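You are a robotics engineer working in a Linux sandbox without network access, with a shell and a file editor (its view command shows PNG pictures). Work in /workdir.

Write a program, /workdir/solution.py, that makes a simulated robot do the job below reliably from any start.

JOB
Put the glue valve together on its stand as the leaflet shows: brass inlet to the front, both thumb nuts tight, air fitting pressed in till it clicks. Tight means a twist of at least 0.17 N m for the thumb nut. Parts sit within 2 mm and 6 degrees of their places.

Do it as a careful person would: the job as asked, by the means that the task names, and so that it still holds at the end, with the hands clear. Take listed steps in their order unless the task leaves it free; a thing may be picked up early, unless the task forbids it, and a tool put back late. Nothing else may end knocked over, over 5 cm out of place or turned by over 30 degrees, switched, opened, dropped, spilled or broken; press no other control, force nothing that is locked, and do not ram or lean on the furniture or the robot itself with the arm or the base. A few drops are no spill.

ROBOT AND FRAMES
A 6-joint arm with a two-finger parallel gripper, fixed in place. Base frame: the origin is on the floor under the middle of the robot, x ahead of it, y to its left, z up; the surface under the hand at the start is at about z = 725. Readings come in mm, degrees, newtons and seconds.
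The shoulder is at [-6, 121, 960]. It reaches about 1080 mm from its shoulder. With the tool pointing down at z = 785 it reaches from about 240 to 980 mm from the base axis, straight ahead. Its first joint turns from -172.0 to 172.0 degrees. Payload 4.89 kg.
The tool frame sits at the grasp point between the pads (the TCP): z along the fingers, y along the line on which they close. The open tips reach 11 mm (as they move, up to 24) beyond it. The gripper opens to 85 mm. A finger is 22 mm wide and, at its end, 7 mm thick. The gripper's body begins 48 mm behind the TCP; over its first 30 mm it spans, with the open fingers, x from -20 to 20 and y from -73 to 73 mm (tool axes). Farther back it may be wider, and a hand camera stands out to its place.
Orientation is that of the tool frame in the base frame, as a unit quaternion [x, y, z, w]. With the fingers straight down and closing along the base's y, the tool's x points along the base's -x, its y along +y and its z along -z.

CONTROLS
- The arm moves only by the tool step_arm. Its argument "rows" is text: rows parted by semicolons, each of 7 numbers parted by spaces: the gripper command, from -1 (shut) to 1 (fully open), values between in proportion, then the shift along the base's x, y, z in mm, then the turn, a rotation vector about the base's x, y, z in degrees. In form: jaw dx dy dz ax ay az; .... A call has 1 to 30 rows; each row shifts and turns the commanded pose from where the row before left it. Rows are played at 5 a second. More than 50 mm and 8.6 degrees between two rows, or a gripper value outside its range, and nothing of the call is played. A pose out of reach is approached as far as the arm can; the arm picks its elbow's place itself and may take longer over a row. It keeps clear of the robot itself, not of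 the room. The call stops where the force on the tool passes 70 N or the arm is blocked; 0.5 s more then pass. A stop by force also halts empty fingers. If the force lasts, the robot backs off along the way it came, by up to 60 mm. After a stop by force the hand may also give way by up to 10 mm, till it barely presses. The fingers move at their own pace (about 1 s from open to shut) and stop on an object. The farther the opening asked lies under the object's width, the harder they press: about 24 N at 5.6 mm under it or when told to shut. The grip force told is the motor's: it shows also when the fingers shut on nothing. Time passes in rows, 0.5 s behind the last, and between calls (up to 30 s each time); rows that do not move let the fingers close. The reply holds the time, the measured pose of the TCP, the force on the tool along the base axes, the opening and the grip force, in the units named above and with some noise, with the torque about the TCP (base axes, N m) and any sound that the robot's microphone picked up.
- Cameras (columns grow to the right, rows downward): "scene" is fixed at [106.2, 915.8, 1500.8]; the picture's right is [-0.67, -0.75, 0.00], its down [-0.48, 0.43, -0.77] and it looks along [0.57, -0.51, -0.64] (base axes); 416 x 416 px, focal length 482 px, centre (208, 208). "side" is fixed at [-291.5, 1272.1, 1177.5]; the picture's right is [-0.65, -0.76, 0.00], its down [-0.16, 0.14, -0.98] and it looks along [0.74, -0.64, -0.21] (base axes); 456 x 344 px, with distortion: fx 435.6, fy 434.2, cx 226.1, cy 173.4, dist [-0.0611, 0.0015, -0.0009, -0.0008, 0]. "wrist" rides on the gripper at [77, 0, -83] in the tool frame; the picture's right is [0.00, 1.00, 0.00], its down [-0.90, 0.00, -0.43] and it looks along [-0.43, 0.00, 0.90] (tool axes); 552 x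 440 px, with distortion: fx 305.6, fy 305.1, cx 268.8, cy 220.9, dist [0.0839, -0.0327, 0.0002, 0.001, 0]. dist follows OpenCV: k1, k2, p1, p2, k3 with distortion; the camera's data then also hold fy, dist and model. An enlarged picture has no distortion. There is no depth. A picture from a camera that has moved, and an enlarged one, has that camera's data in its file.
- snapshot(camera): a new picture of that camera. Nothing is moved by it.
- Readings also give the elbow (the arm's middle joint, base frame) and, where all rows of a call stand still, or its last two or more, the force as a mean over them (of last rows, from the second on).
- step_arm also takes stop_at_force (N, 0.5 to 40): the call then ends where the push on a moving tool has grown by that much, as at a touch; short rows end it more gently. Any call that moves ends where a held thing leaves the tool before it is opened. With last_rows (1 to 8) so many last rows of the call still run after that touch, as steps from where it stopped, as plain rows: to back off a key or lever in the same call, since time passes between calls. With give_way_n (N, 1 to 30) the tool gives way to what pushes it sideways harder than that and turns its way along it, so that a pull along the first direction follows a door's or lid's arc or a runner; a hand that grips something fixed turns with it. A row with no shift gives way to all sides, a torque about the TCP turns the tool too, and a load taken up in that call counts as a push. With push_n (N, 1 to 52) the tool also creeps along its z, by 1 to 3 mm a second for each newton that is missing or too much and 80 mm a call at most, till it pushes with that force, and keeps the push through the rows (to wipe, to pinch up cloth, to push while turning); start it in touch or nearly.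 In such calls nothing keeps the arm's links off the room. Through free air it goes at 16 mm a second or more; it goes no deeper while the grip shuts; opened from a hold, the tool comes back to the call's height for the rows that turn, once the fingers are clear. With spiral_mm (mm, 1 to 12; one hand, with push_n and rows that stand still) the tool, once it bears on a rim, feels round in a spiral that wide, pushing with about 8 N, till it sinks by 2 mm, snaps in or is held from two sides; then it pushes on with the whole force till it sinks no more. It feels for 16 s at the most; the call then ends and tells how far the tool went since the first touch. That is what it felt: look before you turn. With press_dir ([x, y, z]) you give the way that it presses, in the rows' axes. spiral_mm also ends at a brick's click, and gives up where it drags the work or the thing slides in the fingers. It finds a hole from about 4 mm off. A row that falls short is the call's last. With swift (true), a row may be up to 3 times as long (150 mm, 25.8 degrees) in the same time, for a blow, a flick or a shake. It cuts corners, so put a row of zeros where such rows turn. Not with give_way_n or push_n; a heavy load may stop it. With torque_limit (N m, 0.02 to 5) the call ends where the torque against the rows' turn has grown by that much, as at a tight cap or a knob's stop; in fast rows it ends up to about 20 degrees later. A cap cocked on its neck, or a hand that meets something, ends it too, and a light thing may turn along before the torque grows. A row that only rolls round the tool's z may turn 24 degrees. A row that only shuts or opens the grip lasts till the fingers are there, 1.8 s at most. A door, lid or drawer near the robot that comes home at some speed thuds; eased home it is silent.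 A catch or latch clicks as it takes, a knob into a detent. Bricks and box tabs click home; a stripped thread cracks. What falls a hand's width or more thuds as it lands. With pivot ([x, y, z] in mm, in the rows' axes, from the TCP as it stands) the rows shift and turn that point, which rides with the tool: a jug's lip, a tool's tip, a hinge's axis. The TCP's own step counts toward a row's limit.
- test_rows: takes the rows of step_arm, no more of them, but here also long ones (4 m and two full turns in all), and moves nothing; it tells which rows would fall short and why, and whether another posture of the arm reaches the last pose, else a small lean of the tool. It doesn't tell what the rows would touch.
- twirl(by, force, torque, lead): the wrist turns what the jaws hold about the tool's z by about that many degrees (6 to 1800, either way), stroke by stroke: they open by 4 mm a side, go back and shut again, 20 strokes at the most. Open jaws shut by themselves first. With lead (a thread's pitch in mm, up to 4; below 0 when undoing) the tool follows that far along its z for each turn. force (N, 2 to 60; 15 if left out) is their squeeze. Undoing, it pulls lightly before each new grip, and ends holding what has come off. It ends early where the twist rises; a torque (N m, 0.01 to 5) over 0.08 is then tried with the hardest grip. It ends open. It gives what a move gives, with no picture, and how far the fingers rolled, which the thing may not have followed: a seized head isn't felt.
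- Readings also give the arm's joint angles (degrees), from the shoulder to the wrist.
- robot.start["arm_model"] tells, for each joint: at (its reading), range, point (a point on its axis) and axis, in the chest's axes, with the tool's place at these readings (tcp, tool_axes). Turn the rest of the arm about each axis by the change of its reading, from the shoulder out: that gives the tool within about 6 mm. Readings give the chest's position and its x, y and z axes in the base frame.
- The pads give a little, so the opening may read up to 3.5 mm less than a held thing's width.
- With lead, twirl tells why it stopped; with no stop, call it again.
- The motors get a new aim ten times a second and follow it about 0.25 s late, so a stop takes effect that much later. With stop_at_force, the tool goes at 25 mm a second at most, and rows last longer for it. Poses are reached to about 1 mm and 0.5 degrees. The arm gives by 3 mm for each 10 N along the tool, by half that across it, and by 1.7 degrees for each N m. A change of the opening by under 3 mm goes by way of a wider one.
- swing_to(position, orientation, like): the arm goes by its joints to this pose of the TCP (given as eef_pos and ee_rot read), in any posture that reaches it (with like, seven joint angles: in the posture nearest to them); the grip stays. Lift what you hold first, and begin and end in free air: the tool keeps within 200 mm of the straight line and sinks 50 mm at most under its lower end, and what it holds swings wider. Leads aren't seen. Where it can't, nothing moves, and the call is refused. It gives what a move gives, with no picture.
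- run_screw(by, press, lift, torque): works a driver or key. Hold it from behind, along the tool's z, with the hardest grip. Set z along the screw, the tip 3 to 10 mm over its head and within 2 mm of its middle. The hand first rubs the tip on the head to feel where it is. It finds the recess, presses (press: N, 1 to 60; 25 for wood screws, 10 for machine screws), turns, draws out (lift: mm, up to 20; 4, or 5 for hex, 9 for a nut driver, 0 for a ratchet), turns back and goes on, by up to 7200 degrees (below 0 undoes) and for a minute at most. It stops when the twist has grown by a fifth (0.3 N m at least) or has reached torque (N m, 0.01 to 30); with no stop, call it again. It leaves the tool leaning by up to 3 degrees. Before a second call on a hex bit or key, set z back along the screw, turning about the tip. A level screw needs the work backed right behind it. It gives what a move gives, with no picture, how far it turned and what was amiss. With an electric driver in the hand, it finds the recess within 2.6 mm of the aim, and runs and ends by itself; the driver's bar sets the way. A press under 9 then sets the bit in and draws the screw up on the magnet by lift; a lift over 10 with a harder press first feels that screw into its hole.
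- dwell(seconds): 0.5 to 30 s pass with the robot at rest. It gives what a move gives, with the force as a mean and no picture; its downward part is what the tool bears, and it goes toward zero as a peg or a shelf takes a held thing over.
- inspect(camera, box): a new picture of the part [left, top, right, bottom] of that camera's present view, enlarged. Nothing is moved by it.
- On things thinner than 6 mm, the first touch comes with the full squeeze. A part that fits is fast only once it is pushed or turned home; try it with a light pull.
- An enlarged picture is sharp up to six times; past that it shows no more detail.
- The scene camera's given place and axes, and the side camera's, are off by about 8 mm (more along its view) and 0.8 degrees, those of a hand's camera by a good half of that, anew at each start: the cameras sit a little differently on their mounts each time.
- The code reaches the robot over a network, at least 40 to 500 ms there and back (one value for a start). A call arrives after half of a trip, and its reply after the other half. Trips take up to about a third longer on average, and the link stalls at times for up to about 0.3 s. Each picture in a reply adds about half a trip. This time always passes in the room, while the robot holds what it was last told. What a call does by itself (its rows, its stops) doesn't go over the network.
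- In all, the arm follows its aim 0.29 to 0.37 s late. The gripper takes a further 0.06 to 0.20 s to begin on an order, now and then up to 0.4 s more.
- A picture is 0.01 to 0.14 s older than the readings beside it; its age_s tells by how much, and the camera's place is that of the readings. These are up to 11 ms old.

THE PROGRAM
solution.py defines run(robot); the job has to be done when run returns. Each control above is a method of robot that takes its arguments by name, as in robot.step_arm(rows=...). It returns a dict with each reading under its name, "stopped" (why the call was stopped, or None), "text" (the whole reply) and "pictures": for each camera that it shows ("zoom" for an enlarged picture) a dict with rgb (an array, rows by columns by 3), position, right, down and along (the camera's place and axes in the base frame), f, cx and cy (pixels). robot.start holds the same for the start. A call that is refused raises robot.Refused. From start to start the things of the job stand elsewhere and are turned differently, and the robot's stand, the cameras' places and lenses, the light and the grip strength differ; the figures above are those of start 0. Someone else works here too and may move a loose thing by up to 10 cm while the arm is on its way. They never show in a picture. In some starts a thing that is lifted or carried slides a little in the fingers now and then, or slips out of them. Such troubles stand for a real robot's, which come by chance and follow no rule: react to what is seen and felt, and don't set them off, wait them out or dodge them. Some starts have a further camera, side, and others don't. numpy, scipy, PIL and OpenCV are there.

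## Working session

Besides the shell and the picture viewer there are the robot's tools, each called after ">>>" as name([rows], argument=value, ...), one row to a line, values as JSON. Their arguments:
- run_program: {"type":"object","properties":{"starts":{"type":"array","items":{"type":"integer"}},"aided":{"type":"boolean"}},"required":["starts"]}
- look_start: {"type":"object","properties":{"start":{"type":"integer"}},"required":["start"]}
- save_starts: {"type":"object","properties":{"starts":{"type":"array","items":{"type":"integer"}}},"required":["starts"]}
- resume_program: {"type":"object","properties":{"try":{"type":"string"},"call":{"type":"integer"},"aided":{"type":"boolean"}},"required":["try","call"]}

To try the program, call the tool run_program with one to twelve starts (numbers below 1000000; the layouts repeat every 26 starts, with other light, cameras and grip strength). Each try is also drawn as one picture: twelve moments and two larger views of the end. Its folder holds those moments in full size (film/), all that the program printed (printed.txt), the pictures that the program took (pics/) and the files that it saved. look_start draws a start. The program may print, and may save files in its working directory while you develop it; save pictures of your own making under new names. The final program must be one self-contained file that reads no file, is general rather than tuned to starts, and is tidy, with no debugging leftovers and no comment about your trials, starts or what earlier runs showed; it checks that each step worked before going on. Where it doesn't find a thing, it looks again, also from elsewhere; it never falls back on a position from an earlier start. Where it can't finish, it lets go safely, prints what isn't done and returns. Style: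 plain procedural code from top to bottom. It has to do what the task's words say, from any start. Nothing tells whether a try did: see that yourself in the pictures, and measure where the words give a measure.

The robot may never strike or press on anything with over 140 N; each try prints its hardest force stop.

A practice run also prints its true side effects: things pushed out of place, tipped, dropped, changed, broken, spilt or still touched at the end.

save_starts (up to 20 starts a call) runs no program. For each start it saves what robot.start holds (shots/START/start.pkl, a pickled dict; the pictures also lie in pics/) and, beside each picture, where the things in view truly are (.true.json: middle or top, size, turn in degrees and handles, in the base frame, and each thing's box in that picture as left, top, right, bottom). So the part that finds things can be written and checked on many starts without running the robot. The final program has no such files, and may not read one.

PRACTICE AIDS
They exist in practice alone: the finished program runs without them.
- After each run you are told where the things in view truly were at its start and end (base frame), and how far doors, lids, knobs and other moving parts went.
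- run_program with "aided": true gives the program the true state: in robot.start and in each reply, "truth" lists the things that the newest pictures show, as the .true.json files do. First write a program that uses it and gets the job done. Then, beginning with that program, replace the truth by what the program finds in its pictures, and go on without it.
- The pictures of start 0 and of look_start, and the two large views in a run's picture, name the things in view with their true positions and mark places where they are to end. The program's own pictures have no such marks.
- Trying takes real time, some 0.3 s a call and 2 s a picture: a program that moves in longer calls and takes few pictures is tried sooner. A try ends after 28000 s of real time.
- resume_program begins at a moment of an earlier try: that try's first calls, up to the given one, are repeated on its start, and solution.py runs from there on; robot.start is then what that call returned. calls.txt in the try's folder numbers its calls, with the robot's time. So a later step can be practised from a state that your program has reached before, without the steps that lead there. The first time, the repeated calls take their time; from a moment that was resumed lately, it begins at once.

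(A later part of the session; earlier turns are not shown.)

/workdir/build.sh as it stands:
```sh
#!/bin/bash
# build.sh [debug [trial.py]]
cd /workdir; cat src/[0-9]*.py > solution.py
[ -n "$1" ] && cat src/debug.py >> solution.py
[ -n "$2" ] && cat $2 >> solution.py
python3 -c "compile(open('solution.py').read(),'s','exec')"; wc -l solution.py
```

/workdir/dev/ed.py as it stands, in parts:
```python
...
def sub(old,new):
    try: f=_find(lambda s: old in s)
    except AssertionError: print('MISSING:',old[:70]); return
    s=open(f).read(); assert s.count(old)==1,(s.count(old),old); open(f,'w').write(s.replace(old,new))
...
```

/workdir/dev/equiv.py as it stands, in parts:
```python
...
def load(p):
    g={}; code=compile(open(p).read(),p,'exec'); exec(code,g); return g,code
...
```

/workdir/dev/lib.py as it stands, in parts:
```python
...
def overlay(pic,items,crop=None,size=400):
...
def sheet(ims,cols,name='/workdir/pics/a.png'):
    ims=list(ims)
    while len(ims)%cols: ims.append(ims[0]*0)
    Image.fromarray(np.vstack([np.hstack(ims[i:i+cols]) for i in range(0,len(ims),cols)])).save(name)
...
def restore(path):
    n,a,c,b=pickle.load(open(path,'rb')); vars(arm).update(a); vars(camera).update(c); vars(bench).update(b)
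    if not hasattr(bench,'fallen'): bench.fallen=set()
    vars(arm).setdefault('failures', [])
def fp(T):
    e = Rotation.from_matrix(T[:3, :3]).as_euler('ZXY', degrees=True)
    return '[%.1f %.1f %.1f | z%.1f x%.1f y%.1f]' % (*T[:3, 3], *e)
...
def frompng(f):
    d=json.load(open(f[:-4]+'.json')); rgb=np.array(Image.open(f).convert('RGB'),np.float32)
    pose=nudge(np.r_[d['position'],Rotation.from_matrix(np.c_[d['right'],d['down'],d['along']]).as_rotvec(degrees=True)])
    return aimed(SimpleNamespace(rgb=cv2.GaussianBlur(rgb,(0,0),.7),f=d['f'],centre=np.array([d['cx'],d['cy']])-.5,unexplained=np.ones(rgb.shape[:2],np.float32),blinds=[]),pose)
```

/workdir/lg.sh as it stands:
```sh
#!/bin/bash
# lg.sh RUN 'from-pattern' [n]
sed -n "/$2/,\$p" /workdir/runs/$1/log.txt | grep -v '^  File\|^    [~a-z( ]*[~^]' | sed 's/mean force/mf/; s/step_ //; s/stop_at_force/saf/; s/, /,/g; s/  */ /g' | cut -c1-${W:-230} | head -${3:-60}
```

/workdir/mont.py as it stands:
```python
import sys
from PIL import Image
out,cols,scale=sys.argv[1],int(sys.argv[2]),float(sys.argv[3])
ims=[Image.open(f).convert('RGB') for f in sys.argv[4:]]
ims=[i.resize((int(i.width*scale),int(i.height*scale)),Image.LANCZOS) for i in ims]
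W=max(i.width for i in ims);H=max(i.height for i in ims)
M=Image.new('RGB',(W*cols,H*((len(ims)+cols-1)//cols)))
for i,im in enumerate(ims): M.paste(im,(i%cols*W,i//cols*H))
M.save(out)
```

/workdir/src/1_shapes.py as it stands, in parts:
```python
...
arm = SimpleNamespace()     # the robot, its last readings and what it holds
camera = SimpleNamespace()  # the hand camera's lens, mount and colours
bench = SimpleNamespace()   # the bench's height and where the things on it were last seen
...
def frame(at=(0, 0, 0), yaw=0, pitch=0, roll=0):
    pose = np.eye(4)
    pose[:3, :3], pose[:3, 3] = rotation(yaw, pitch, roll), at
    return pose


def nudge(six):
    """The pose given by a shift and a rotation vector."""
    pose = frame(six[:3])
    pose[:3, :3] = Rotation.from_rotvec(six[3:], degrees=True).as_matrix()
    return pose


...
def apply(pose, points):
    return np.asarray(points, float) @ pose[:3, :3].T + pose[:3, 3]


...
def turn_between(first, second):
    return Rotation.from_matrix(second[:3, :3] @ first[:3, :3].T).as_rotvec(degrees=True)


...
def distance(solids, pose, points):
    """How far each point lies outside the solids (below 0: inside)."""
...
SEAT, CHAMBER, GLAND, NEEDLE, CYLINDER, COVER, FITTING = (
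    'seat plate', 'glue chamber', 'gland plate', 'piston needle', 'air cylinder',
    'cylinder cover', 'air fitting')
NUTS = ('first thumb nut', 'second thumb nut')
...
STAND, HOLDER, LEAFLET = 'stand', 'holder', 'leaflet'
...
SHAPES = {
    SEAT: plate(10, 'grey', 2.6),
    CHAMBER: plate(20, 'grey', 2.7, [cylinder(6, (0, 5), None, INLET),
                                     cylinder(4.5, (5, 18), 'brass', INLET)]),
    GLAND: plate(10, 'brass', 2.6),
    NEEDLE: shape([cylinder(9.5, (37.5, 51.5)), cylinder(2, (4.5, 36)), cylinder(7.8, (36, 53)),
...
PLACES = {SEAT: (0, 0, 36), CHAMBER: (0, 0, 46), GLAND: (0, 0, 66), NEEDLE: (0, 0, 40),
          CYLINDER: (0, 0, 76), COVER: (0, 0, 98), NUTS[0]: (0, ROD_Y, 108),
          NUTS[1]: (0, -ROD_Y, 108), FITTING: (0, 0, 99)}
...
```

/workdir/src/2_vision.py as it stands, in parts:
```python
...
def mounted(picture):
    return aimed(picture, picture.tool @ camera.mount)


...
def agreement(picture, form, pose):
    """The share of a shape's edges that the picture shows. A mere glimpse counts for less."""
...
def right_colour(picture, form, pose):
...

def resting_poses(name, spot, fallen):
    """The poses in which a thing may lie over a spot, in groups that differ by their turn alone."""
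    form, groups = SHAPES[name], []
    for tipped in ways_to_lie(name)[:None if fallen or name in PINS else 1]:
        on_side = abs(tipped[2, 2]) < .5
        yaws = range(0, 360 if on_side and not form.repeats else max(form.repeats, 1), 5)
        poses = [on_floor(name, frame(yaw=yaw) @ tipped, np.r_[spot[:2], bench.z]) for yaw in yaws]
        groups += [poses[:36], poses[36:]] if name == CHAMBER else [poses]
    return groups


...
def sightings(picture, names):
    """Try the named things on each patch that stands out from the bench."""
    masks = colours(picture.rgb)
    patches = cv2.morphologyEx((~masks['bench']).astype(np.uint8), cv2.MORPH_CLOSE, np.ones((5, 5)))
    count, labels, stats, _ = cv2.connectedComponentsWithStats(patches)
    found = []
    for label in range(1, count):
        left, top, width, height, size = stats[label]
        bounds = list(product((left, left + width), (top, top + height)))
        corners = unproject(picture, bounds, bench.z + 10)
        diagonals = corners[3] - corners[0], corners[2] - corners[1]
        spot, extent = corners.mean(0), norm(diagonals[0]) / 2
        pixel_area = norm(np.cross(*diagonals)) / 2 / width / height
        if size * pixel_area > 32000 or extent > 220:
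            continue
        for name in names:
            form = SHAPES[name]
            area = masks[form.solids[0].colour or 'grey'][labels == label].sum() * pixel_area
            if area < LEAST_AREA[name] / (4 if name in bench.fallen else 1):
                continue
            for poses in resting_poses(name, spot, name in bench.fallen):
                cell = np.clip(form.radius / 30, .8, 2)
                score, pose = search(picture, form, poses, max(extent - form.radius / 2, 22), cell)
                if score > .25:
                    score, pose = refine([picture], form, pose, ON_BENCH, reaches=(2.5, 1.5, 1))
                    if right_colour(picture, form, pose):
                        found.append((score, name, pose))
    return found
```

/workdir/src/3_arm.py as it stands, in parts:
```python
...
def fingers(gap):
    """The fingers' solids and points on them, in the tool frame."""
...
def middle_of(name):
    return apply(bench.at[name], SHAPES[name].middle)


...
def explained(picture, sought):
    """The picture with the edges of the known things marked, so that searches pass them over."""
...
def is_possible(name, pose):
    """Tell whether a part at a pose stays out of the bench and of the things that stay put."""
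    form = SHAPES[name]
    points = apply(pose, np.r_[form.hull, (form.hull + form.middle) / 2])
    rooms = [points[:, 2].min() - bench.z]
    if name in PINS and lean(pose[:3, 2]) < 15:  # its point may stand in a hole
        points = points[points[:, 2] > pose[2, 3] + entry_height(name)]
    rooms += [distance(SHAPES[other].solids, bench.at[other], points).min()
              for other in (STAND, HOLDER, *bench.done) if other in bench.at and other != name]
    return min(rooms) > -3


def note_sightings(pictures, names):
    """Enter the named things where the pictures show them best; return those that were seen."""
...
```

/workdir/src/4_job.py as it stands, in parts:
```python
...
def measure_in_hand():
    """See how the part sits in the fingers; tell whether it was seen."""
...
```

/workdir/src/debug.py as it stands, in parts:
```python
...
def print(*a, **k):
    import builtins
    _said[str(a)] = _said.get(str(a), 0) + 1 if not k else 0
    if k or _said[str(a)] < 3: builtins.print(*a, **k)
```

```bash
cd /workdir && python3 - <<'EOF'
import glob,json,numpy as np
fs=sorted(glob.glob('runs/052_start3007/pics/*zoom*.json'))
print(len(fs), fs[:2])
for f in fs:
    n=f.split('/')[-1]
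    k=int(n.split('_')[0])
    if k<380: continue
    d=json.load(open(f)); p=np.array(d['position']); 
    R=np.c_[d['right'],d['down'],d['along']]
    from PIL import Image
    w,h=Image.open(f[:-5]+'.png').size
    ray=R@np.array([(w/2-d['cx'])/d['f'],(h/2-d['cy'])/d['f'],1])
    g=p+ray*(733-p[2])/ray[2]
    print(n[:-5],p.round(),'hits',g.round()[:2],'f',round(d['f']))
EOF
```

```text
133 ['runs/052_start3007/pics/005_zoom.json', 'runs/052_start3007/pics/008_zoom.json']
388_zoom [ 707.  345. 1013.] hits [872. 405.] f 998
391_zoom [713. 156. 938.] hits [715. 153.] f 754
394_zoom [633. 132. 919.] hits [712. 153.] f 738
398_zoom [634. 171. 876.] hits [709. 152.] f 717
411_zoom [ 705.  353. 1061.] hits [709. 356.] f 484
414_zoom [718. 394. 935.] hits [718. 394.] f 742
417_zoom [720. 309. 918.] hits [718. 392.] f 742
421_zoom [716. 314. 876.] hits [718. 390.] f 711
429_zoom [822. 312. 962.] hits [827. 484.] f 577
440_zoom [ 708.  345. 1029.] hits [882. 408.] f 1016
443_zoom [666. 359. 873.] hits [817. 395.] f 1293
446_zoom [ 814.  393. 1062.] hits [814. 391.] f 485
449_zoom [ 815.  390. 1010.] hits [815. 391.] f 534
453_zoom [765. 488. 990.] hits [817. 386.] f 537
456_zoom [865. 298. 986.] hits [813. 396.] f 534
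459_zoom [ 824.  385. 1010.] hits [824. 384.] f 535
463_zoom [750. 465. 988.] hits [827. 380.] f 535
466_zoom [871. 289. 987.] hits [821. 388.] f 537
469_zoom [ 825.  385. 1105.] hits [822. 385.] f 535
473_zoom [ 770.  480. 1085.] hits [845. 343.] f 539
476_zoom [ 846.  278. 1080.] hits [811. 430.] f 535
479_zoom [ 820.  385. 1061.] hits [821. 385.] f 535
483_zoom [ 846.  280. 1036.] hits [815. 410.] f 535
486_zoom [ 798.  491. 1038.] hits [827. 357.] f 534
489_zoom [ 413.  586. 1118.] hits [452. 646.] f 496
492_zoom [ 632.  383. 1117.] hits [693. 423.] f 496
495_zoom [ 737.  105. 1114.] hits [810. 113.] f 496
499_zoom [ 492.  -47. 1118.] hits [497. -48.] f 496
502_zoom [ 437.  216. 1116.] hits [442. 216.] f 496
505_zoom [ 237.  393. 1116.] hits [242. 397.] f 496
508_zoom [ 237.  536. 1115.] hits [262. 603.] f 496
511_zoom [ 470.  392. 1118.] hits [522. 440.] f 496
514_zoom [ 602.  153. 1113.] hits [672. 171.] f 496
517_zoom [ 612. -118. 1119.] hits [ 686. -134.] f 496
520_zoom [ 844.  -85. 1117.] hits [948. -97.] f 496
523_zoom [ 830.  166. 1117.] hits [935. 185.] f 496
526_zoom [ 738.  389. 1117.] hits [833. 442.] f 496
529_zoom [ 588.  586. 1116.] hits [661. 665.] f 496
532_zoom [ 380.  715. 1116.] hits [426. 814.] f 496
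536_zoom [680. 582. 940.] hits [681. 582.] f 1293
539_zoom [720. 507. 923.] hits [681. 582.] f 1293
543_zoom [612. 544. 879.] hits [682. 578.] f 1399
552_zoom [746. 395. 964.] hits [920. 438.] f 1145
572_zoom [ 707.  372. 1043.] hits [888. 435.] f 1819
575_zoom [875. 574. 934.] hits [893. 614.] f 1293
579_zoom [809. 631. 918.] hits [893. 619.] f 1274
583_zoom [781. 579. 810.] hits [900. 616.] f 1194
595_zoom [ 772.  545. 1061.] hits [774. 543.] f 482
598_zoom [775. 545. 941.] hits [775. 546.] f 1303
602_zoom [728. 612. 921.] hits [777. 547.] f 1274
606_zoom [709. 514. 880.] hits [778. 549.] f 1396
616_zoom [747. 343. 964.] hits [921. 384.] f 1153
627_zoom [747. 343. 963.] hits [919. 385.] f 1138
651_zoom [ 708.  318. 1044.] hits [888. 385.] f 1840
661_zoom [ 707.  372. 1045.] hits [887. 436.] f 1821
664_zoom [864. 250. 981.] hits [865. 251.] f 1146
667_zoom [845. 169. 963.] hits [868. 268.] f 1138
672_zoom [786. 229. 929.] hits [883. 251.] f 1246
680_zoom [820. 310. 994.] hits [826. 491.] f 1041
691_zoom [ 707.  344. 1044.] hits [889. 412.] f 1744
```

```bash
cd /workdir && cat > dev/false1.py <<'EOF'
exec(open('/workdir/dev/lib.py').read())
names,pics,c,b,tr=pickle.load(open('runs/053_start3007/sight97.pkl','rb'))
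vars(camera).update(c); vars(bench).update(b)
lens=camera.lens
st=pickle.load(open('shots/3007/start.pkl','rb'))
T=frame(st['eef_pos']);T[:3,:3]=Rotation.from_quat(st['ee_rot']).as_matrix()
nominal=inv(T)@nudge(np.r_[lens['position'],Rotation.from_matrix(np.c_[lens['right'],lens['down'],lens['along']]).as_rotvec(degrees=True)])
p=frompng('runs/052_start3007/pics/411_zoom.png'); p.tool=p.pose@inv(nominal); p=mounted(p)
bench.done=[SEAT,CHAMBER,GLAND,NEEDLE,CYLINDER]
for n in bench.done: bench.at[n]=bench.at[STAND]@frame(PLACES[n])
del bench.at[COVER]; bench.fallen={COVER,CYLINDER}
names=[COVER,*NUTS]
found=sightings(explained(p,names),{COVER,NUTS[0]})
for s,n,pose in found: print(round(s,2),n,fp(pose),is_possible(n,pose))
sheet([overlay(p,[(n,pose,'%s %.2f'%(n,s)) for s,n,pose in found if s>.45],size=700)],1)
print(note_sightings([p],names),[ (n,middle_of(n).round()) for n in names])
EOF
python3 dev/false1.py
```

```text
0.21 first thumb nut [790.3 260.5 725.2 | z0.0 x-0.0 y0.0] False
0.42 first thumb nut [858.3 338.9 725.2 | z-0.0 x-0.0 y-0.0] True
0.81 cylinder cover [715.6 389.6 725.2 | z0.0 x0.0 y-0.0] True
['cylinder cover'] [('cylinder cover', array([716., 390., 730.])), ('first thumb nut', array([678., 580., 733.])), ('second thumb nut', array([894., 618., 733.]))]
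```

View /workdir/pics/a.png

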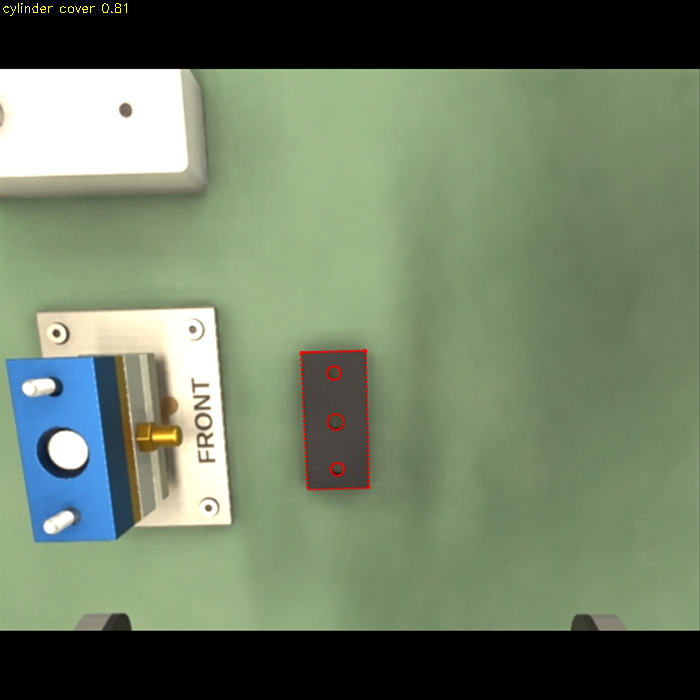

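```bash
cd /workdir && python3 - <<'EOF'
import glob,json
for f in sorted(glob.glob('runs/052_start3007/pics/*zoom*.json')):
    d=json.load(open(f)); k=int(f.split('/')[-1][:3])
    if 100<k<411 and d['f']<540: print(k,round(d['f']),d['position'])
EOF
```

```text
101 434 [743.9, 273.2, 968.5]
107 395 [820.6, 318.7, 972.5]
112 478 [803.2, 401.9, 1032.9]
330 481 [855.3, 361.2, 1059.7]
353 529 [597.9, 325.1, 850.0]
```

```bash
cd /workdir && sed -i "s/411_zoom/330_zoom/; s/bench.done=\[SEAT,CHAMBER,GLAND,NEEDLE,CYLINDER\]/bench.done=[SEAT,CHAMBER,GLAND,NEEDLE]/; s/del bench.at\[COVER\]; bench.fallen={COVER,CYLINDER}/del bench.at[CYLINDER]; bench.fallen={CYLINDER}/; s/names=\[COVER,\*NUTS\]/names=[CYLINDER,COVER,*NUTS]/; s/{COVER,NUTS\[0\]}/{CYLINDER,COVER,NUTS[0]}/; s/for n in names\]/for n in names if n in bench.at]/" dev/false1.py && python3 dev/false1.py
```

```text
0.77 first thumb nut [813.8 398.0 725.2 | z0.0 x0.0 y0.0] True
0.88 air cylinder [948.4 325.8 725.2 | z22.4 x0.0 y-0.0] True
0.45 air cylinder [931.2 320.7 742.2 | z19.0 x-0.0 y90.0] True
0.4 first thumb nut [861.5 239.9 725.2 | z0.0 x0.0 y0.0] False
['air cylinder', 'first thumb nut'] [('air cylinder', array([948., 326., 736.])), ('cylinder cover', array([708., 156., 730.])), ('first thumb nut', array([814., 398., 733.])), ('second thumb nut', array([894., 618., 733.]))]
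```

View /workdir/pics/a.png

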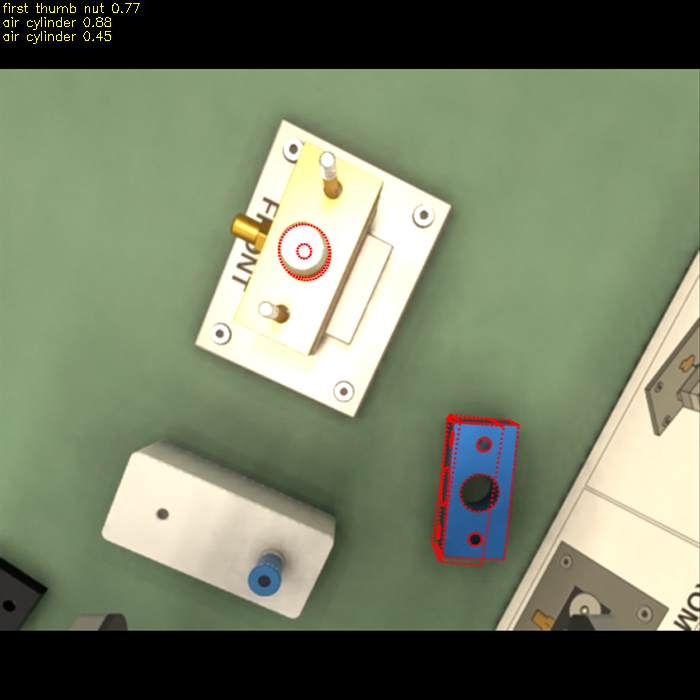

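```bash
cd /workdir && cat dev/ed.py && python3 - <<'EOF'
exec(open('dev/ed.py').read())
sub('''def resting_poses(name, spot, fallen):''','''def fixtures(name):
    """The solids and the pose of each other thing that stays put."""
    return [(SHAPES[other].solids, bench.at[other])
            for other in (STAND, HOLDER, *bench.done) if other in bench.at and other != name]


def is_in_sight(picture, name, pose):
    """Tell whether the spot of the bench under a thing is not covered by those that stay put."""
    foot = np.r_[apply(pose, SHAPES[name].middle)[:2], bench.z]
    ray = np.linspace(foot, picture.eye, 200)
    return all(distance(solids, place, ray).min() > -1 for solids, place in fixtures(name))


def resting_poses(name, spot, fallen):''')
sub('''                    if right_colour(picture, form, pose):
                        found.append((score, name, pose))''','''                    if right_colour(picture, form, pose) and is_in_sight(picture, name, pose):
                        found.append((score, name, pose))''')
sub('''    rooms += [distance(SHAPES[other].solids, bench.at[other], points).min()
              for other in (STAND, HOLDER, *bench.done) if other in bench.at and other != name]
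''','''    rooms += [distance(solids, place, points).min() for solids, place in fixtures(name)]
''')
EOF
python3 dev/false1.py; ./build.sh debug
```

```text
import re,glob
def _find(test):
    hits=[f for f in sorted(glob.glob('/workdir/src/*.py')) if test(open(f).read())]
    assert hits, 'not found'
    return hits[0]
def sub(old,new):
    try: f=_find(lambda s: old in s)
    except AssertionError: print('MISSING:',old[:70]); return
    s=open(f).read(); assert s.count(old)==1,(s.count(old),old); open(f,'w').write(s.replace(old,new))
def fn(name,new):
    f=_find(lambda s: f'\ndef {name}(' in s); s=open(f).read()
    a=s.index(f'\ndef {name}(')+1; m=re.search(r'\n\n\n',s[a:]); b=a+m.start()+1 if m else len(s)
    new=new.strip('\n')+'\n'
    if new=='\n': new=''; b+=2
    open(f,'w').write(s[:a]+new+s[b:])
0.88 air cylinder [948.4 325.8 725.2 | z22.4 x0.0 y-0.0] True
0.45 air cylinder [931.2 320.7 742.2 | z19.0 x-0.0 y90.0] True
['air cylinder'] [('air cylinder', array([948., 326., 736.])), ('cylinder cover', array([708., 156., 730.])), ('first thumb nut', array([678., 580., 733.])), ('second thumb nut', array([894., 618., 733.]))]
1699 solution.py
```

>>> run_program(starts=[3072], aided=true)

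```text
start 3072: the program ran to its end; ended at 1193 s after 504 calls; force stops 0; side effects: none; picture: runs/054_start3072/film.png
truly, at the start (base frame, mm): seat plate middle [592.0, 549.0, 730.0], turned 119.0 degrees; glue chamber middle [751.0, 674.0, 735.0], turned 81.0 degrees; gland plate middle [727.0, 806.0, 730.0], turned 0.0 degrees; air cylinder middle [762.0, 110.0, 736.0], turned 170.0 degrees; cylinder cover middle [609.0, 431.0, 730.0], turned -44.0 degrees; piston needle middle [832.0, 251.0, 734.0], turned 45.0 degrees; thumb nut middle [625.0, 676.0, 733.0], turned 21.0 degrees; thumb nut middle [730.0, 543.0, 733.0], turned -36.0 degrees; air fitting middle [810.0, 300.0, 774.0], turned 0.0 degrees
truly, at the end (base frame, mm): seat plate middle [770.0, 440.0, 766.0], turned 90.0 degrees; glue chamber middle [761.0, 440.0, 781.0], turned -90.0 degrees; gland plate middle [771.0, 440.0, 796.0], turned 90.0 degrees; air cylinder middle [769.0, 441.0, 812.0], turned -90.0 degrees; cylinder cover middle [770.0, 440.0, 828.0], turned 90.0 degrees; piston needle middle [770.0, 440.0, 791.0], turned 169.0 degrees; thumb nut middle [770.0, 466.0, 841.0], turned -24.0 degrees; thumb nut middle [770.0, 414.0, 841.0], turned -120.0 degrees; air fitting middle [770.0, 440.0, 842.0], turned 75.0 degrees; leaflet middle [959.0, 566.0, 858.0], turned -80.0 degrees
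Setback: the gland plate touched down too early.
Setback: the gland plate touched down too early.
Setback: the air cylinder has moved.
The valve is put together.
```

```bash
cd /workdir && cp bak/solution_052.py solution.py; W=200 ./lg.sh 054_start3072 'advance (gland' 400 | grep -v '^ #' | head -70
```

```text
> advance (gland plate) #187 cpu38
 refine o14 #190 gland plate 1 (0.93,[726.6 806.3 724.9 | z90.1 x-0.0 y0.0]) moved 0.5
 refine o15 #194 gland plate 2 (0.92,[726.9 806.3 724.9 | z90.0 x-0.0 y0.0]) moved 0.8
 measure (gland plate) = True
> pick_up (gland plate) #194 cpu39
 best_grasp (gland plate) = grasp[725.1 796.1 744.7 | z79.0 x-0.0 y140.0] w74.0 gap85 direct=False cost86 spare1
 refine o16 #197 gland plate 1 (0.87,[726.9 805.6 724.9 | z90.2 x-0.0 y-0.0]) moved 0.7
 last_look (gland plate) = [-0.1 -0.7 0.0 | z-0.0 x0.0 y0.0]
> lay_down () #201 cpu39
 in hand o17 [-3.8 -4.7 15.5 | z1.1 x1.5 y-129.7] was [5.5 0.1 23.3 | z0.2 x-0.2 y-140.0] 0.56
!! lay_down: the gland plate touched down too early #208
> advance (gland plate) #208 cpu40
> lay_down () #209 cpu40
 in hand o18 [2.5 -4.7 17.0 | z-0.3 x2.4 y-125.2] was [-3.8 -4.7 15.5 | z1.1 x1.5 y-129.7] 0.75
!! lay_down: the gland plate touched down too early #216
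> advance (gland plate) #216 cpu41
> lay_down () #217 cpu41
 in hand o19 [8.8 0.3 27.2 | z-1.8 x1.4 y-120.4] was [2.5 -4.7 17.0 | z-0.3 x2.4 y-125.2] 0.94
> advance (gland plate) #226 cpu42
 refine o20 #229 gland plate 1 (0.96,[342.5 483.0 741.9 | z90.2 x-0.0 y90.0]) moved 0.5
 refine o21 #232 gland plate 2 (0.90,[342.5 482.9 741.9 | z90.1 x0.0 y90.0]) moved 0.5
 measure (gland plate) = True
> pick_up (gland plate) #232 cpu42
 best_grasp (gland plate) = grasp[342.4 500.4 754.5 | z90.1 x0.0 y-126.0] w74.0 gap85 direct=False cost68 spare141
 refine o22 #235 gland plate 1 (0.82,[342.0 483.2 741.9 | z90.0 x0.0 y90.0]) moved 0.5
 last_look (gland plate) = [-0.5 0.3 0.0 | z-0.0 x0.0 y0.0]
> lay_down () #238 cpu43
 in hand o23 [0.5 0.0 20.9 | z-0.1 x-0.6 y-144.5] was [0.2 0.0 21.5 | z-0.1 x-0.1 y-144.2] 0.86
> advance (gland plate) #247 cpu43
 refine o24 #250 gland plate 1 (0.98,[342.0 484.0 724.9 | z90.2 x0.0 y0.0]) moved 0.0
 refine o25 #253 gland plate 2 (0.96,[341.9 484.3 724.9 | z90.4 x-0.0 y0.0]) moved 0.3
 measure (gland plate) = True
> pick_up (gland plate) #253 cpu44
 best_grasp (gland plate) = grasp[341.9 484.3 749.7 | z0.4 x-0.0 y180.0] w34.0 gap50.0 direct=True cost0 spare370
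 refine o26 #257 gland plate 1 (0.93,[341.7 484.6 724.9 | z90.2 x-0.0 y0.0]) moved 0.4
 last_look (gland plate) = [-0.2 0.3 0.0 | z-0.0 x0.0 y0.0]
> put_plate (gland plate) #260 cpu44
 in hand o27 [0.2 -0.1 24.0 | z-90.1 x0.3 y-180.0] was [-0.2 -0.0 24.7 | z-89.9 x-0.1 y-179.9] 0.90
 refine o28 #278 gland plate 1 (0.95,[769.6 440.4 790.7 | z0.8 x0.9 y-0.2]) moved 0.5
 is_in_place (gland plate) = True
> advance (piston needle) #278 cpu45
 refine o29 #281 piston needle 1 (0.80,[813.4 269.2 734.4 | z-44.6 x-0.0 y90.0]) moved 0.2
 refine o30 #284 piston needle 2 (0.80,[813.3 269.1 734.4 | z-44.6 x-0.0 y90.0]) moved 0.2
 measure (piston needle) = True
> pick_up (piston needle) #284 cpu46
 best_grasp (piston needle) = grasp[848.2 227.6 753.3 | z-44.6 x15.0 y-135.0] w19.0 gap35.0 direct=True cost26 spare28
 refine o31 #288 piston needle 1 (0.79,[813.5 269.3 734.4 | z-44.8 x-0.0 y90.0]) moved 0.2
 last_look (piston needle) = [0.1 0.1 0.0 | z-0.0 x0.0 y0.0]
> put_needle (piston needle) #292 cpu46
 in hand o32 [24.6 -0.2 51.4 | z11.0 x10.7 y-136.4] was [23.7 -0.0 51.8 | z11.0 x10.7 y-135.9] 0.66
 refine o33 #312 piston needle 1 (0.94,[770.0 440.0 765.4 | z0.4 x-0.6 y-0.1]) moved 0.5
 is_in_place (piston needle) = True
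> advance (air cylinder) #312 cpu47
 refine o34 #315 air cylinder 1 (0.94,[761.8 110.0 724.9 | z81.0 x0.0 y-0.0]) moved 0.0
 refine o35 #318 air cylinder 2 (0.89,[761.4 110.0 724.9 | z80.9 x-0.0 y0.0]) moved 0.5
 measure (air cylinder) = True
> pick_up (air cylinder) #318 cpu48
 best_grasp (air cylinder) = grasp[761.4 110.0 757.2 | z-9.1 x-0.0 y180.0] w34.0 gap50.0 direct=True cost0 spare217
 refine o36 #322 air cylinder 1 (0.01,[761.3 109.6 724.9 | z79.8 x-0.0 y0.0]) moved 0.4
!! last_look: the air cylinder has moved #322
> advance (air cylinder) #322 cpu48
 refine o37 #326 air cylinder 1 (0.02,[757.7 103.7 724.9 | z81.9 x-0.0 y0.0]) moved 0.2
 measure (air cylinder) = False
 sightings 1 ['air cylinder','cylinder cover'] -> ['air cylinder']
 refine o38 #332 air cylinder 1 (0.95,[739.2 49.6 724.9 | z80.9 x-0.0 y-0.0]) moved 0.3
 refine o39 #335 air cylinder 2 (0.93,[738.8 49.6 724.9 | z81.0 x-0.0 y-0.0]) moved 0.5
 measure (air cylinder) = True
> pick_up (air cylinder) #335 cpu49
 best_grasp (air cylinder) = grasp[738.8 49.6 757.2 | z-9.0 x0.0 y180.0] w34.0 gap50.0 direct=True cost0 spare246
 refine o40 #339 air cylinder 1 (0.93,[739.1 49.9 724.9 | z81.0 x-0.0 y-0.0]) moved 0.4
```

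```bash
cd /workdir && R=runs/054_start3072; python3 mont.py pics/a.png 3 1.3 $R/o017.jpg $R/o018.jpg $R/o019.jpg; W=200 ./lg.sh 054_start3072 '#197 ' 30
```

```text
 refine o16 #197 gland plate 1 (0.87,[726.9 805.6 724.9 | z90.2 x-0.0 y-0.0]) moved 0.7
 last_look (gland plate) = [-0.1 -0.7 0.0 | z-0.0 x0.0 y0.0]
 #198 2x d[-0.9 -1.4 0.9] -> [724.8,795.1,789.7] F[-0.1,-0.4,0.4] T[0.02,0.0,-0.03] gap85.0 g0.1 
 #199 12x d[ 0.3 0.3 -45. ] {'saf': 5} -> [725.2,795.6,745.6] F[-0.1,0.6,-0.2] T[0.01,0.0,0.02] gap85.0 g0.0 
 #200 2x d[0. 0. 0.] -> [725.4,794.9,746.3] F[1.4,0.5,2.6] T[0.08,0.03,0.0] gap75.8 g31.2 mf: [0.25,-0.47,1.69]
 #201 7x d[-0.3 0.5 43.4] -> [724.6,795.5,788.5] F[-0.3,-0.6,-1.7] T[-0.04,0.01,-0.03] gap75.2 g28.9 
> lay_down () #201 cpu39
 #202 11x d[-176.2 -64.6 -4.2] -> [548.7,730.7,784.6] F[-0.4,1.2,-2.5] T[-0.01,0.02,-0.01] gap75.2 g28.6 
 #203 9x d[ -18.5 -144.2 -0.3] -> [530.6,586.9,784.4] F[-0.4,0.5,-1.6] T[-0.02,0.02,0.0] gap75.2 g28.8 
 #204 1x d[0. 0. 0.] -> [530.5,587.1,784.4] F[-0.4,0.6,-1.5] T[0.02,-0.02,0.01] gap75.2 g27.8 mf: [0.06,-0.03,-2.11]
 in hand o17 [-3.8 -4.7 15.5 | z1.1 x1.5 y-129.7] was [5.5 0.1 23.3 | z0.2 x-0.2 y-140.0] 0.56
 #206 4x d[ -4.4 -4.4 -26.5] -> [525.9,582.4,758.0] F[-0.8,0.6,-2.3] T[-0.05,-0.03,0.01] gap75.2 g28.4 
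 #207 16x d[ 0.2 0.3 -30.1] {'saf': 3} -> [525.9,582.3,747.1] F[0.3,-0.6,0.0] T[0.04,0.09,0.0] gap75.2 g28.5 STOP stopped in row 9: force
 #208 1x d[0. 0. 0.] -> [525.9,582.3,747.1] F[1.2,0.9,0.1] T[0.0,0.05,-0.01] gap75.2 g27.8 mf: [0.56,0.32,0.21]
!! lay_down: the gland plate touched down too early #208
> advance (gland plate) #208 cpu40
 #209 4x d[ 0. 0. 33.6] -> [525.3,582.0,780.1] F[0.6,0.0,-2.8] T[-0.03,-0.01,0.03] gap75.2 g28.8 
> lay_down () #209 cpu40
 #210 14x d[-36.7 -30.2 14.3] -> [489.0,552.3,794.9] F[0.2,-0.2,-2.1] T[0.02,0.0,-0.02] gap75.2 g28.1 
 #211 5x d[-37.2 -47.3 -0.5] -> [452.7,504.8,794.4] F[0.4,0.1,-1.4] T[0.02,0.0,-0.01] gap75.2 g27.4 
 #212 1x d[0. 0. 0.] -> [452.7,504.9,794.2] F[0.3,-0.4,-2.3] T[0.08,0.0,0.02] gap75.2 g28.0 mf: [-0.04,0.13,-1.74]
 in hand o18 [2.5 -4.7 17.0 | z-0.3 x2.4 y-125.2] was [-3.8 -4.7 15.5 | z1.1 x1.5 y-129.7] 0.75
 #214 3x d[ -0.7 5. -13.7] -> [452.5,510.1,781.5] F[0.1,-0.3,-1.0] T[0.02,-0.03,0.01] gap75.2 g28.1 
 #215 16x d[ -0.5 -0.2 -31. ] {'saf': 3} -> [452.0,510.3,765.4] F[0.3,-0.2,-0.9] T[0.07,-0.04,0.01] gap75.2 g28.7 STOP stopped in row 11: force
 #216 1x d[0. 0. 0.] -> [452.0,510.3,765.4] F[-0.1,0.8,-1.4] T[0.02,-0.04,-0.01] gap75.2 g28.0 mf: [-0.05,0.23,-1.59]
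!! lay_down: the gland plate touched down too early #216
> advance (gland plate) #216 cpu41
 #217 3x d[ 0. 0. 27.3] -> [451.7,510.0,792.4] F[-0.3,0.6,-3.1] T[0.06,0.02,-0.03] gap75.2 g27.9 
> lay_down () #217 cpu41
 #218 4x d[-56.9 -9.6 0.1] -> [394.6,500.8,792.8] F[0.8,0.1,-2.0] T[0.05,0.0,-0.02] gap75.2 g27.6 
```

View /workdir/pics/a.png

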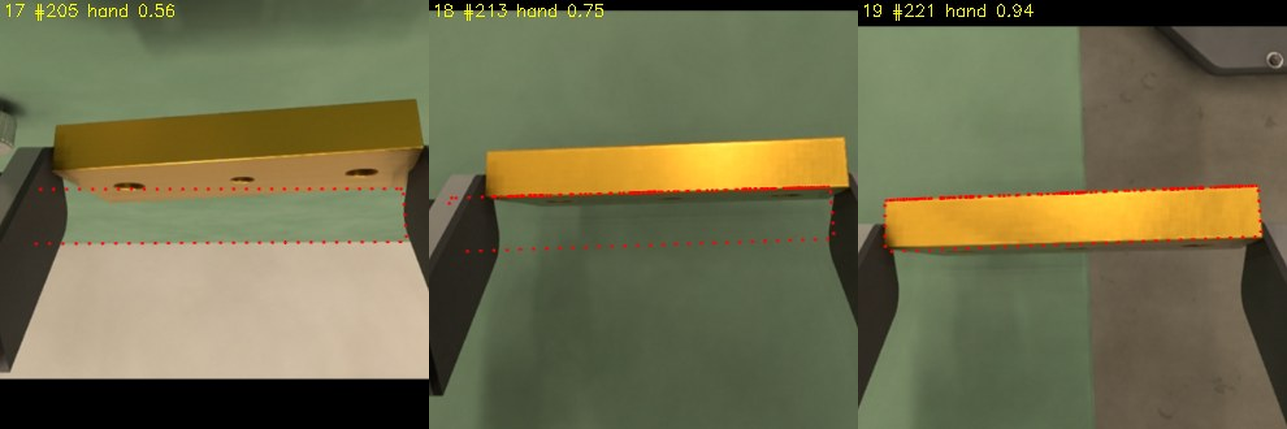

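```bash
cd /workdir && ls runs/*/log.txt | wc -l; for d in runs/*/; do [ -f $d/log.txt ] && echo -n "$(basename $d):$(grep -c 'in hand' $d/log.txt):$(ls $d/pics 2>/dev/null | wc -l):$(ls $d/state*.pkl 2>/dev/null | wc -l) "; done; df -h /workdir | tail -1; nproc
```

```text
77
011_start5:0:18:0 013_start5:0:110:0 014_start5:9:140:11 015_start0:1:104:7 015_start1:2:84:3 015_start2:2:92:4 015_start3:2:94:4 015_start4:1:84:3 015_start6:9:202:12 016_start6:1:58:4 017_start6:0:8:1 018_start6:0:8:1 019_start0:12:166:11 019_start1:11:164:11 019_start2:10:182:18 019_start3:11:184:13 020_start2:0:0:0 021_start6:7:78:8 022_start10:12:242:16 022_start17:9:206:23 022_start19:1:124:15 022_start22:1:130:15 023_start13:23:278:23 023_start19:1:180:15 023_start22:35:318:36 023_start4:24:316:28 023_start7:24:314:27 023_start8:21:260:22 024_start3:0:2:0 025_start3:0:2:0 026_start3:0:2:0 027_start11:11:176:12 027_start12:9:150:9 027_start14:10:158:10 027_start15:11:240:18 027_start19:11:166:11 027_start9:10:158:10 028_start16:3:190:21 028_start18:0:240:2 028_start20:10:320:34 028_start21:16:436:30 029_start20:0:88:14 030_start18:16:246:23 031_start16:0:96:14 032_start20:2:30:3 033_start16:9:158:17 034_start23:14:256:23 034_start24:13:248:14 035_start25:11:186:19 036_start9:1:10:0 037_start30:12:250:21 037_start34:10:170:11 037_start39:10:158:10 038_start100:11:258:15 038_start101:11:166:11 038_start102:13:190:17 038_start103:11:166:11 038_start104:11:166:11 038_start105:11:198:15 038_start106:10:158:10 038_start107:11:176:12 038_start108:13:192:16 038_start109:11:190:14 038_start110:9:150:9 038_start111:11:196:14 042_start16904:13:176:13 043_start16904:13:176:13 045_start107:0:60:0 045_start111:0:58:0 045_start119:0:58:0 045_start364014:0:58:0 045_start602449:0:168:0 045_start7801:0:58:0 046_start602449:0:78:0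 046_start7801:0:76:0 053_start3007:0:76:0 054_start3072:14:206:15 /dev/vda        252G  7.7G   74G  10% /
2
```

```bash
cd /workdir && cat > dev/hand.py <<'EOF'
exec(open('/workdir/dev/lib.py').read())
import re,os
def P(s):
    v=[float(x) for x in re.findall(r'-?[\d.]+',s)]; T=frame(v[:3]); T[:3,:3]=Rotation.from_euler('ZXY',v[3:],degrees=True).as_matrix(); return T
def cases():
    for d in sorted(glob.glob('/workdir/runs/*/')):
        if not os.path.exists(d+'log.txt') or d.split('/')[-2]<'027': continue
        n=0; state=None
        for l in open(d+'log.txt'):
            m=re.match(r'> advance \((.*)\) #(\d+)',l)
            if m: name,state=m[1],d+f'state{m[2]}.pkl'
            m=re.match(r'\s+#(\d+) .*-> (\[.*?\]) .* gap([\d.]+)',l)
            if m: n,gap,pos=int(m[1]),float(m[3]),json.loads(m[2])
            m=re.match(r'  in hand o(\d+) (\[.*\]) was (\[.*\]) (\S+)',l)
            if m and state and os.path.exists(state):
                fs=[f for f in (d+'pics/%03d_zoom.png'%k for k in (n+1,)) if os.path.exists(f)]
                if fs: yield d.split('/')[-2],int(m[1]),name,state,fs[0],gap,pos,P(m[2]),P(m[3]),float(m[4])
def setup(c):
    run,o,name,state,f,gap,pos,got,prior,sc=c
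    restore(state); lens=camera.lens
    st=camera.nominal=None
    p=frompng(f)
    R=np.c_[lens['right'],lens['down'],lens['along']]
    nominal=frame(pitch=180)[:3,:3].T@R
    tool=frame(pos); tool[:3,:3]=Rotation.from_matrix(p.pose[:3,:3]@nominal.T).as_matrix()
    p.tool=tool; p=mounted(p); arm.pose,arm.gap,arm.held,arm.grip=tool,gap,name,prior; arm.fingers={}
    bench.at.pop(name,None)
    p.blinds=[(fingers(gap)[0][:6],tool)]
    globals()['photograph']=lambda *a: p
    return p
EOF
cat > dev/hand1.py <<'EOF'
exec(open('/workdir/dev/hand.py').read())
cs=list(cases()); print(len(cs)); ims=[]
for c in cs:
    p=setup(c); name=c[2]; form=SHAPES[name]
    measure_in_hand(); pose=arm.pose@arm.grip
    sc=agreement(p,form,pose); rc=right_colour(p,form,pose)
    dy=(apply(arm.grip,form.middle)-apply(c[8],form.middle))[1]
    if not rc or abs(dy)>1.5 or sc<.6:
        print(c[0],c[1],name,'logged %.2f now %.2f'%(c[9],sc),rc,'dy %.1f'%dy,'turn %.0f'%norm(turn_between(c[8],arm.grip)))
        ims.append(overlay(p,[(name,pose,f'{c[0]} {c[1]} {sc:.2f} {rc}')],(apply(pose,form.middle),form.radius+10),260))
sheet(ims[:20],5)
EOF
time python3 dev/hand1.py
```

```text
38
027_start15 36 gland plate logged 0.90 now 0.00 False dy 0.0 turn 0
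027_start15 70 cylinder cover logged 0.92 now 0.00 False dy 0.0 turn 0
027_start19 38 piston needle logged 0.61 now 0.05 True dy 0.0 turn 0
027_start19 59 first thumb nut logged 0.75 now 0.02 False dy 0.0 turn 0
027_start9 53 first thumb nut logged 0.85 now -0.02 False dy 0.0 turn 0
028_start16 41 gland plate logged 0.87 now 0.01 False dy 0.0 turn 0
028_start20 60 air cylinder logged 0.92 now -0.00 False dy 0.0 turn 0
028_start20 71 air cylinder logged 0.89 now 0.01 True dy 0.0 turn 0
028_start21 80 air cylinder logged 0.89 now 0.03 False dy 0.0 turn 0
030_start18 34 air cylinder logged 0.90 now 0.00 False dy 0.0 turn 0
030_start18 95 air fitting logged 0.79 now 0.00 False dy 0.0 turn 0
032_start20 10 air fitting logged 0.65 now 0.03 False dy 0.0 turn 0
034_start23 88 air fitting logged 0.83 now 0.00 False dy 0.0 turn 0
034_start23 89 air fitting logged 0.84 now -0.00 False dy 0.0 turn 0
034_start24 7 seat plate logged 0.86 now -0.02 False dy 0.0 turn 0
034_start24 44 first thumb nut logged 0.83 now -0.01 False dy 0.0 turn 0
034_start24 57 second thumb nut logged 0.78 now -0.00 False dy 0.0 turn 0
035_start25 27 air cylinder logged 0.88 now 0.01 False dy 0.0 turn 0
037_start30 30 gland plate logged 0.89 now -0.03 False dy 0.0 turn 0
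037_start30 66 cylinder cover logged 0.78 now -0.01 False dy 0.0 turn 0
037_start34 3 seat plate logged 0.83 now 0.01 False dy 0.0 turn 0
037_start34 32 air cylinder logged 0.90 now -0.01 False dy 0.0 turn 0
037_start39 12 glue chamber logged 0.89 now -0.01 False dy 0.0 turn 0
037_start39 37 first thumb nut logged 0.86 now 0.00 False dy 0.0 turn 0
038_start102 42 air cylinder logged 0.93 now -0.04 False dy 0.0 turn 0
038_start105 43 air cylinder logged 0.90 now 0.01 False dy 0.0 turn 0
038_start105 58 second thumb nut logged 0.84 now -0.02 False dy 0.0 turn 0
038_start106 37 first thumb nut logged 0.77 now 0.09 False dy 0.0 turn 0
038_start107 22 piston needle logged 0.78 now -0.02 True dy 0.0 turn 0
038_start107 26 piston needle logged 0.67 now -0.03 True dy 0.0 turn 0
038_start108 3 seat plate logged 0.84 now -0.02 False dy 0.0 turn 0
038_start108 29 gland plate logged 0.89 now -0.02 False dy 0.0 turn 0
038_start109 29 air cylinder logged 0.90 now -0.00 False dy 0.0 turn 0
043_start16904 46 first thumb nut logged 0.80 now 0.00 False dy 0.0 turn 0
043_start16904 57 air fitting logged 0.79 now 0.02 False dy 0.0 turn 0
real	0m14.951s
user	0m14.312s
sys	0m0.643s
```

View /workdir/pics/a.png

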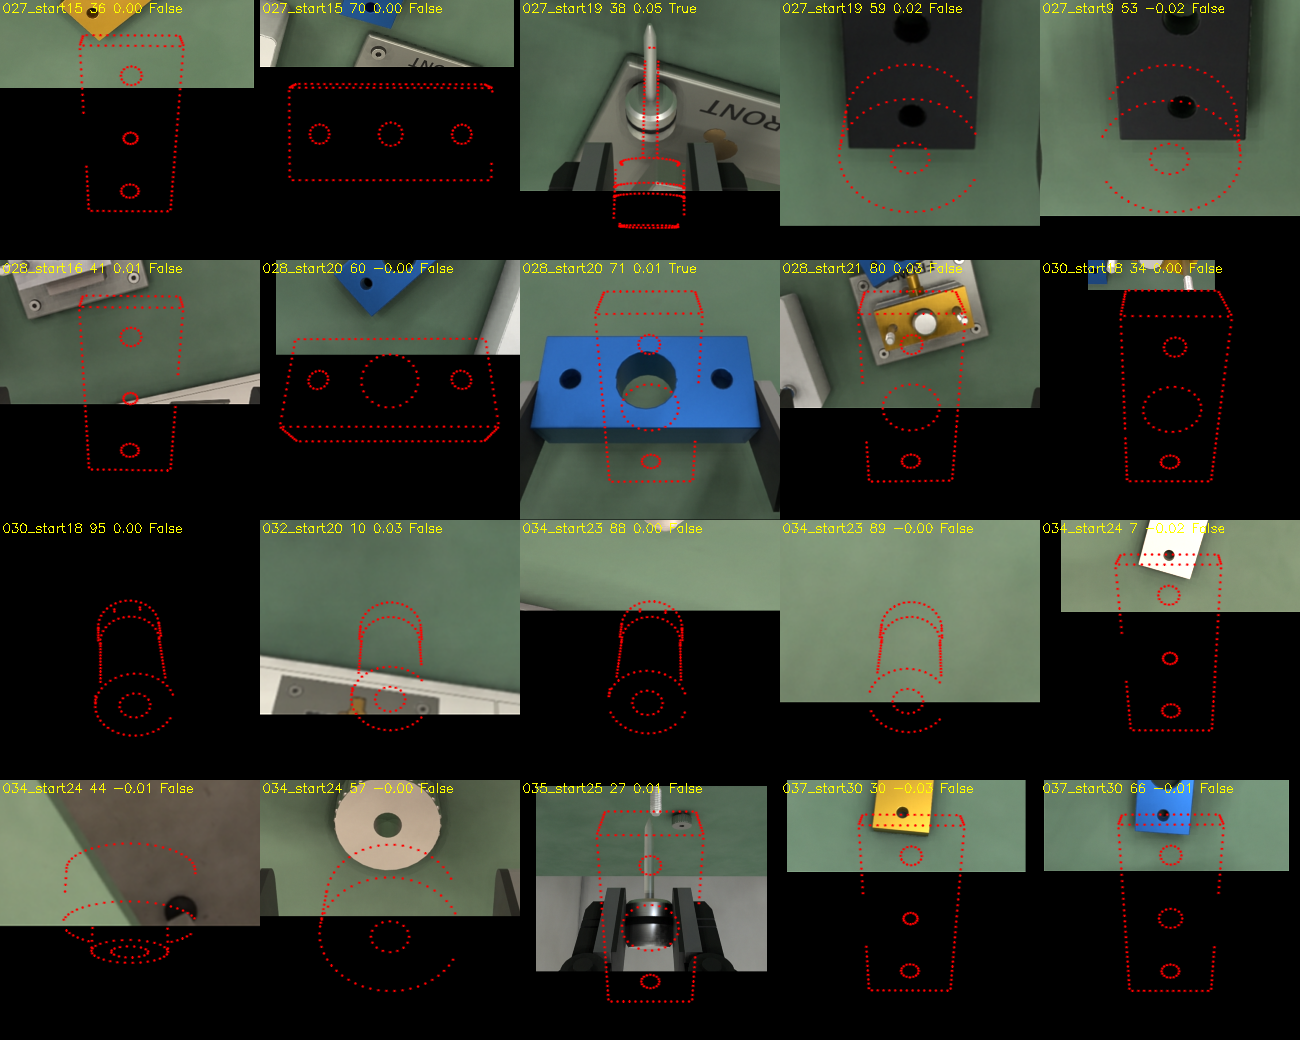

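```bash
cd /workdir && python3 - <<'EOF'
s=open('dev/hand.py').read()
s=s.replace("        n=0; state=None\n","""        n=0; state=None
        js={f[:-5]+'.png':json.load(open(f)) for f in sorted(glob.glob(d+'pics/*zoom.json')) if 'true' not in f}
        N=np.array([[0,1,0],[-.9,0,-.43],[-.43,0,.9]]).T; N=Rotation.from_matrix(N).as_matrix()
        tcp={f:np.array(j['position'])-np.c_[j['right'],j['down'],j['along']]@N.T@[77,0,-83] for f,j in js.items()}
""")
s=s.replace("fs=[f for f in (d+'pics/%03d_zoom.png'%k for k in (n+1,)) if os.path.exists(f)]","""restore(state); lens=camera.lens
                fs=sorted([f for f in tcp if norm(tcp[f]-pos)<25 and abs(int(f.split('/')[-1].split('_')[0])-n)<n*.5+10],key=lambda f:norm(tcp[f]-pos)+.02*abs(int(f.split('/')[-1].split('_')[0])-n))""")
open('dev/hand.py','w').write(s)
EOF
sed -n 200,215p runs/054_start3072/calls.txt | cut -c1-120; ls runs/054_start3072/pics | grep png | sed -n 38,52p | tr '\n' ' '; grep -c inspect runs/054_start3072/calls.txt; ls runs/054_start3072/pics | grep -c zoom.png
```

```text
200 329.0 s step_arm
201 331.1 s step_arm
202 334.3 s step_arm
203 336.9 s step_arm
204 337.8 s step_arm
205 337.9 s inspect
206 339.8 s step_arm
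207 342.1 s step_arm
208 343.0 s step_arm
209 344.6 s step_arm
210 348.7 s step_arm
211 350.4 s step_arm
212 351.5 s step_arm
213 351.6 s inspect
214 353.2 s step_arm
215 356.0 s step_arm
115_zoom.png 119_zoom.png 122_zoom.png 127_zoom.png 138_zoom.png 155_zoom.png 159_zoom.png 162_zoom.png 165_zoom.png 175_zoom.png 184_zoom.png 187_zoom.png 191_zoom.png 204_zoom.png 218_zoom.png 100
100
```

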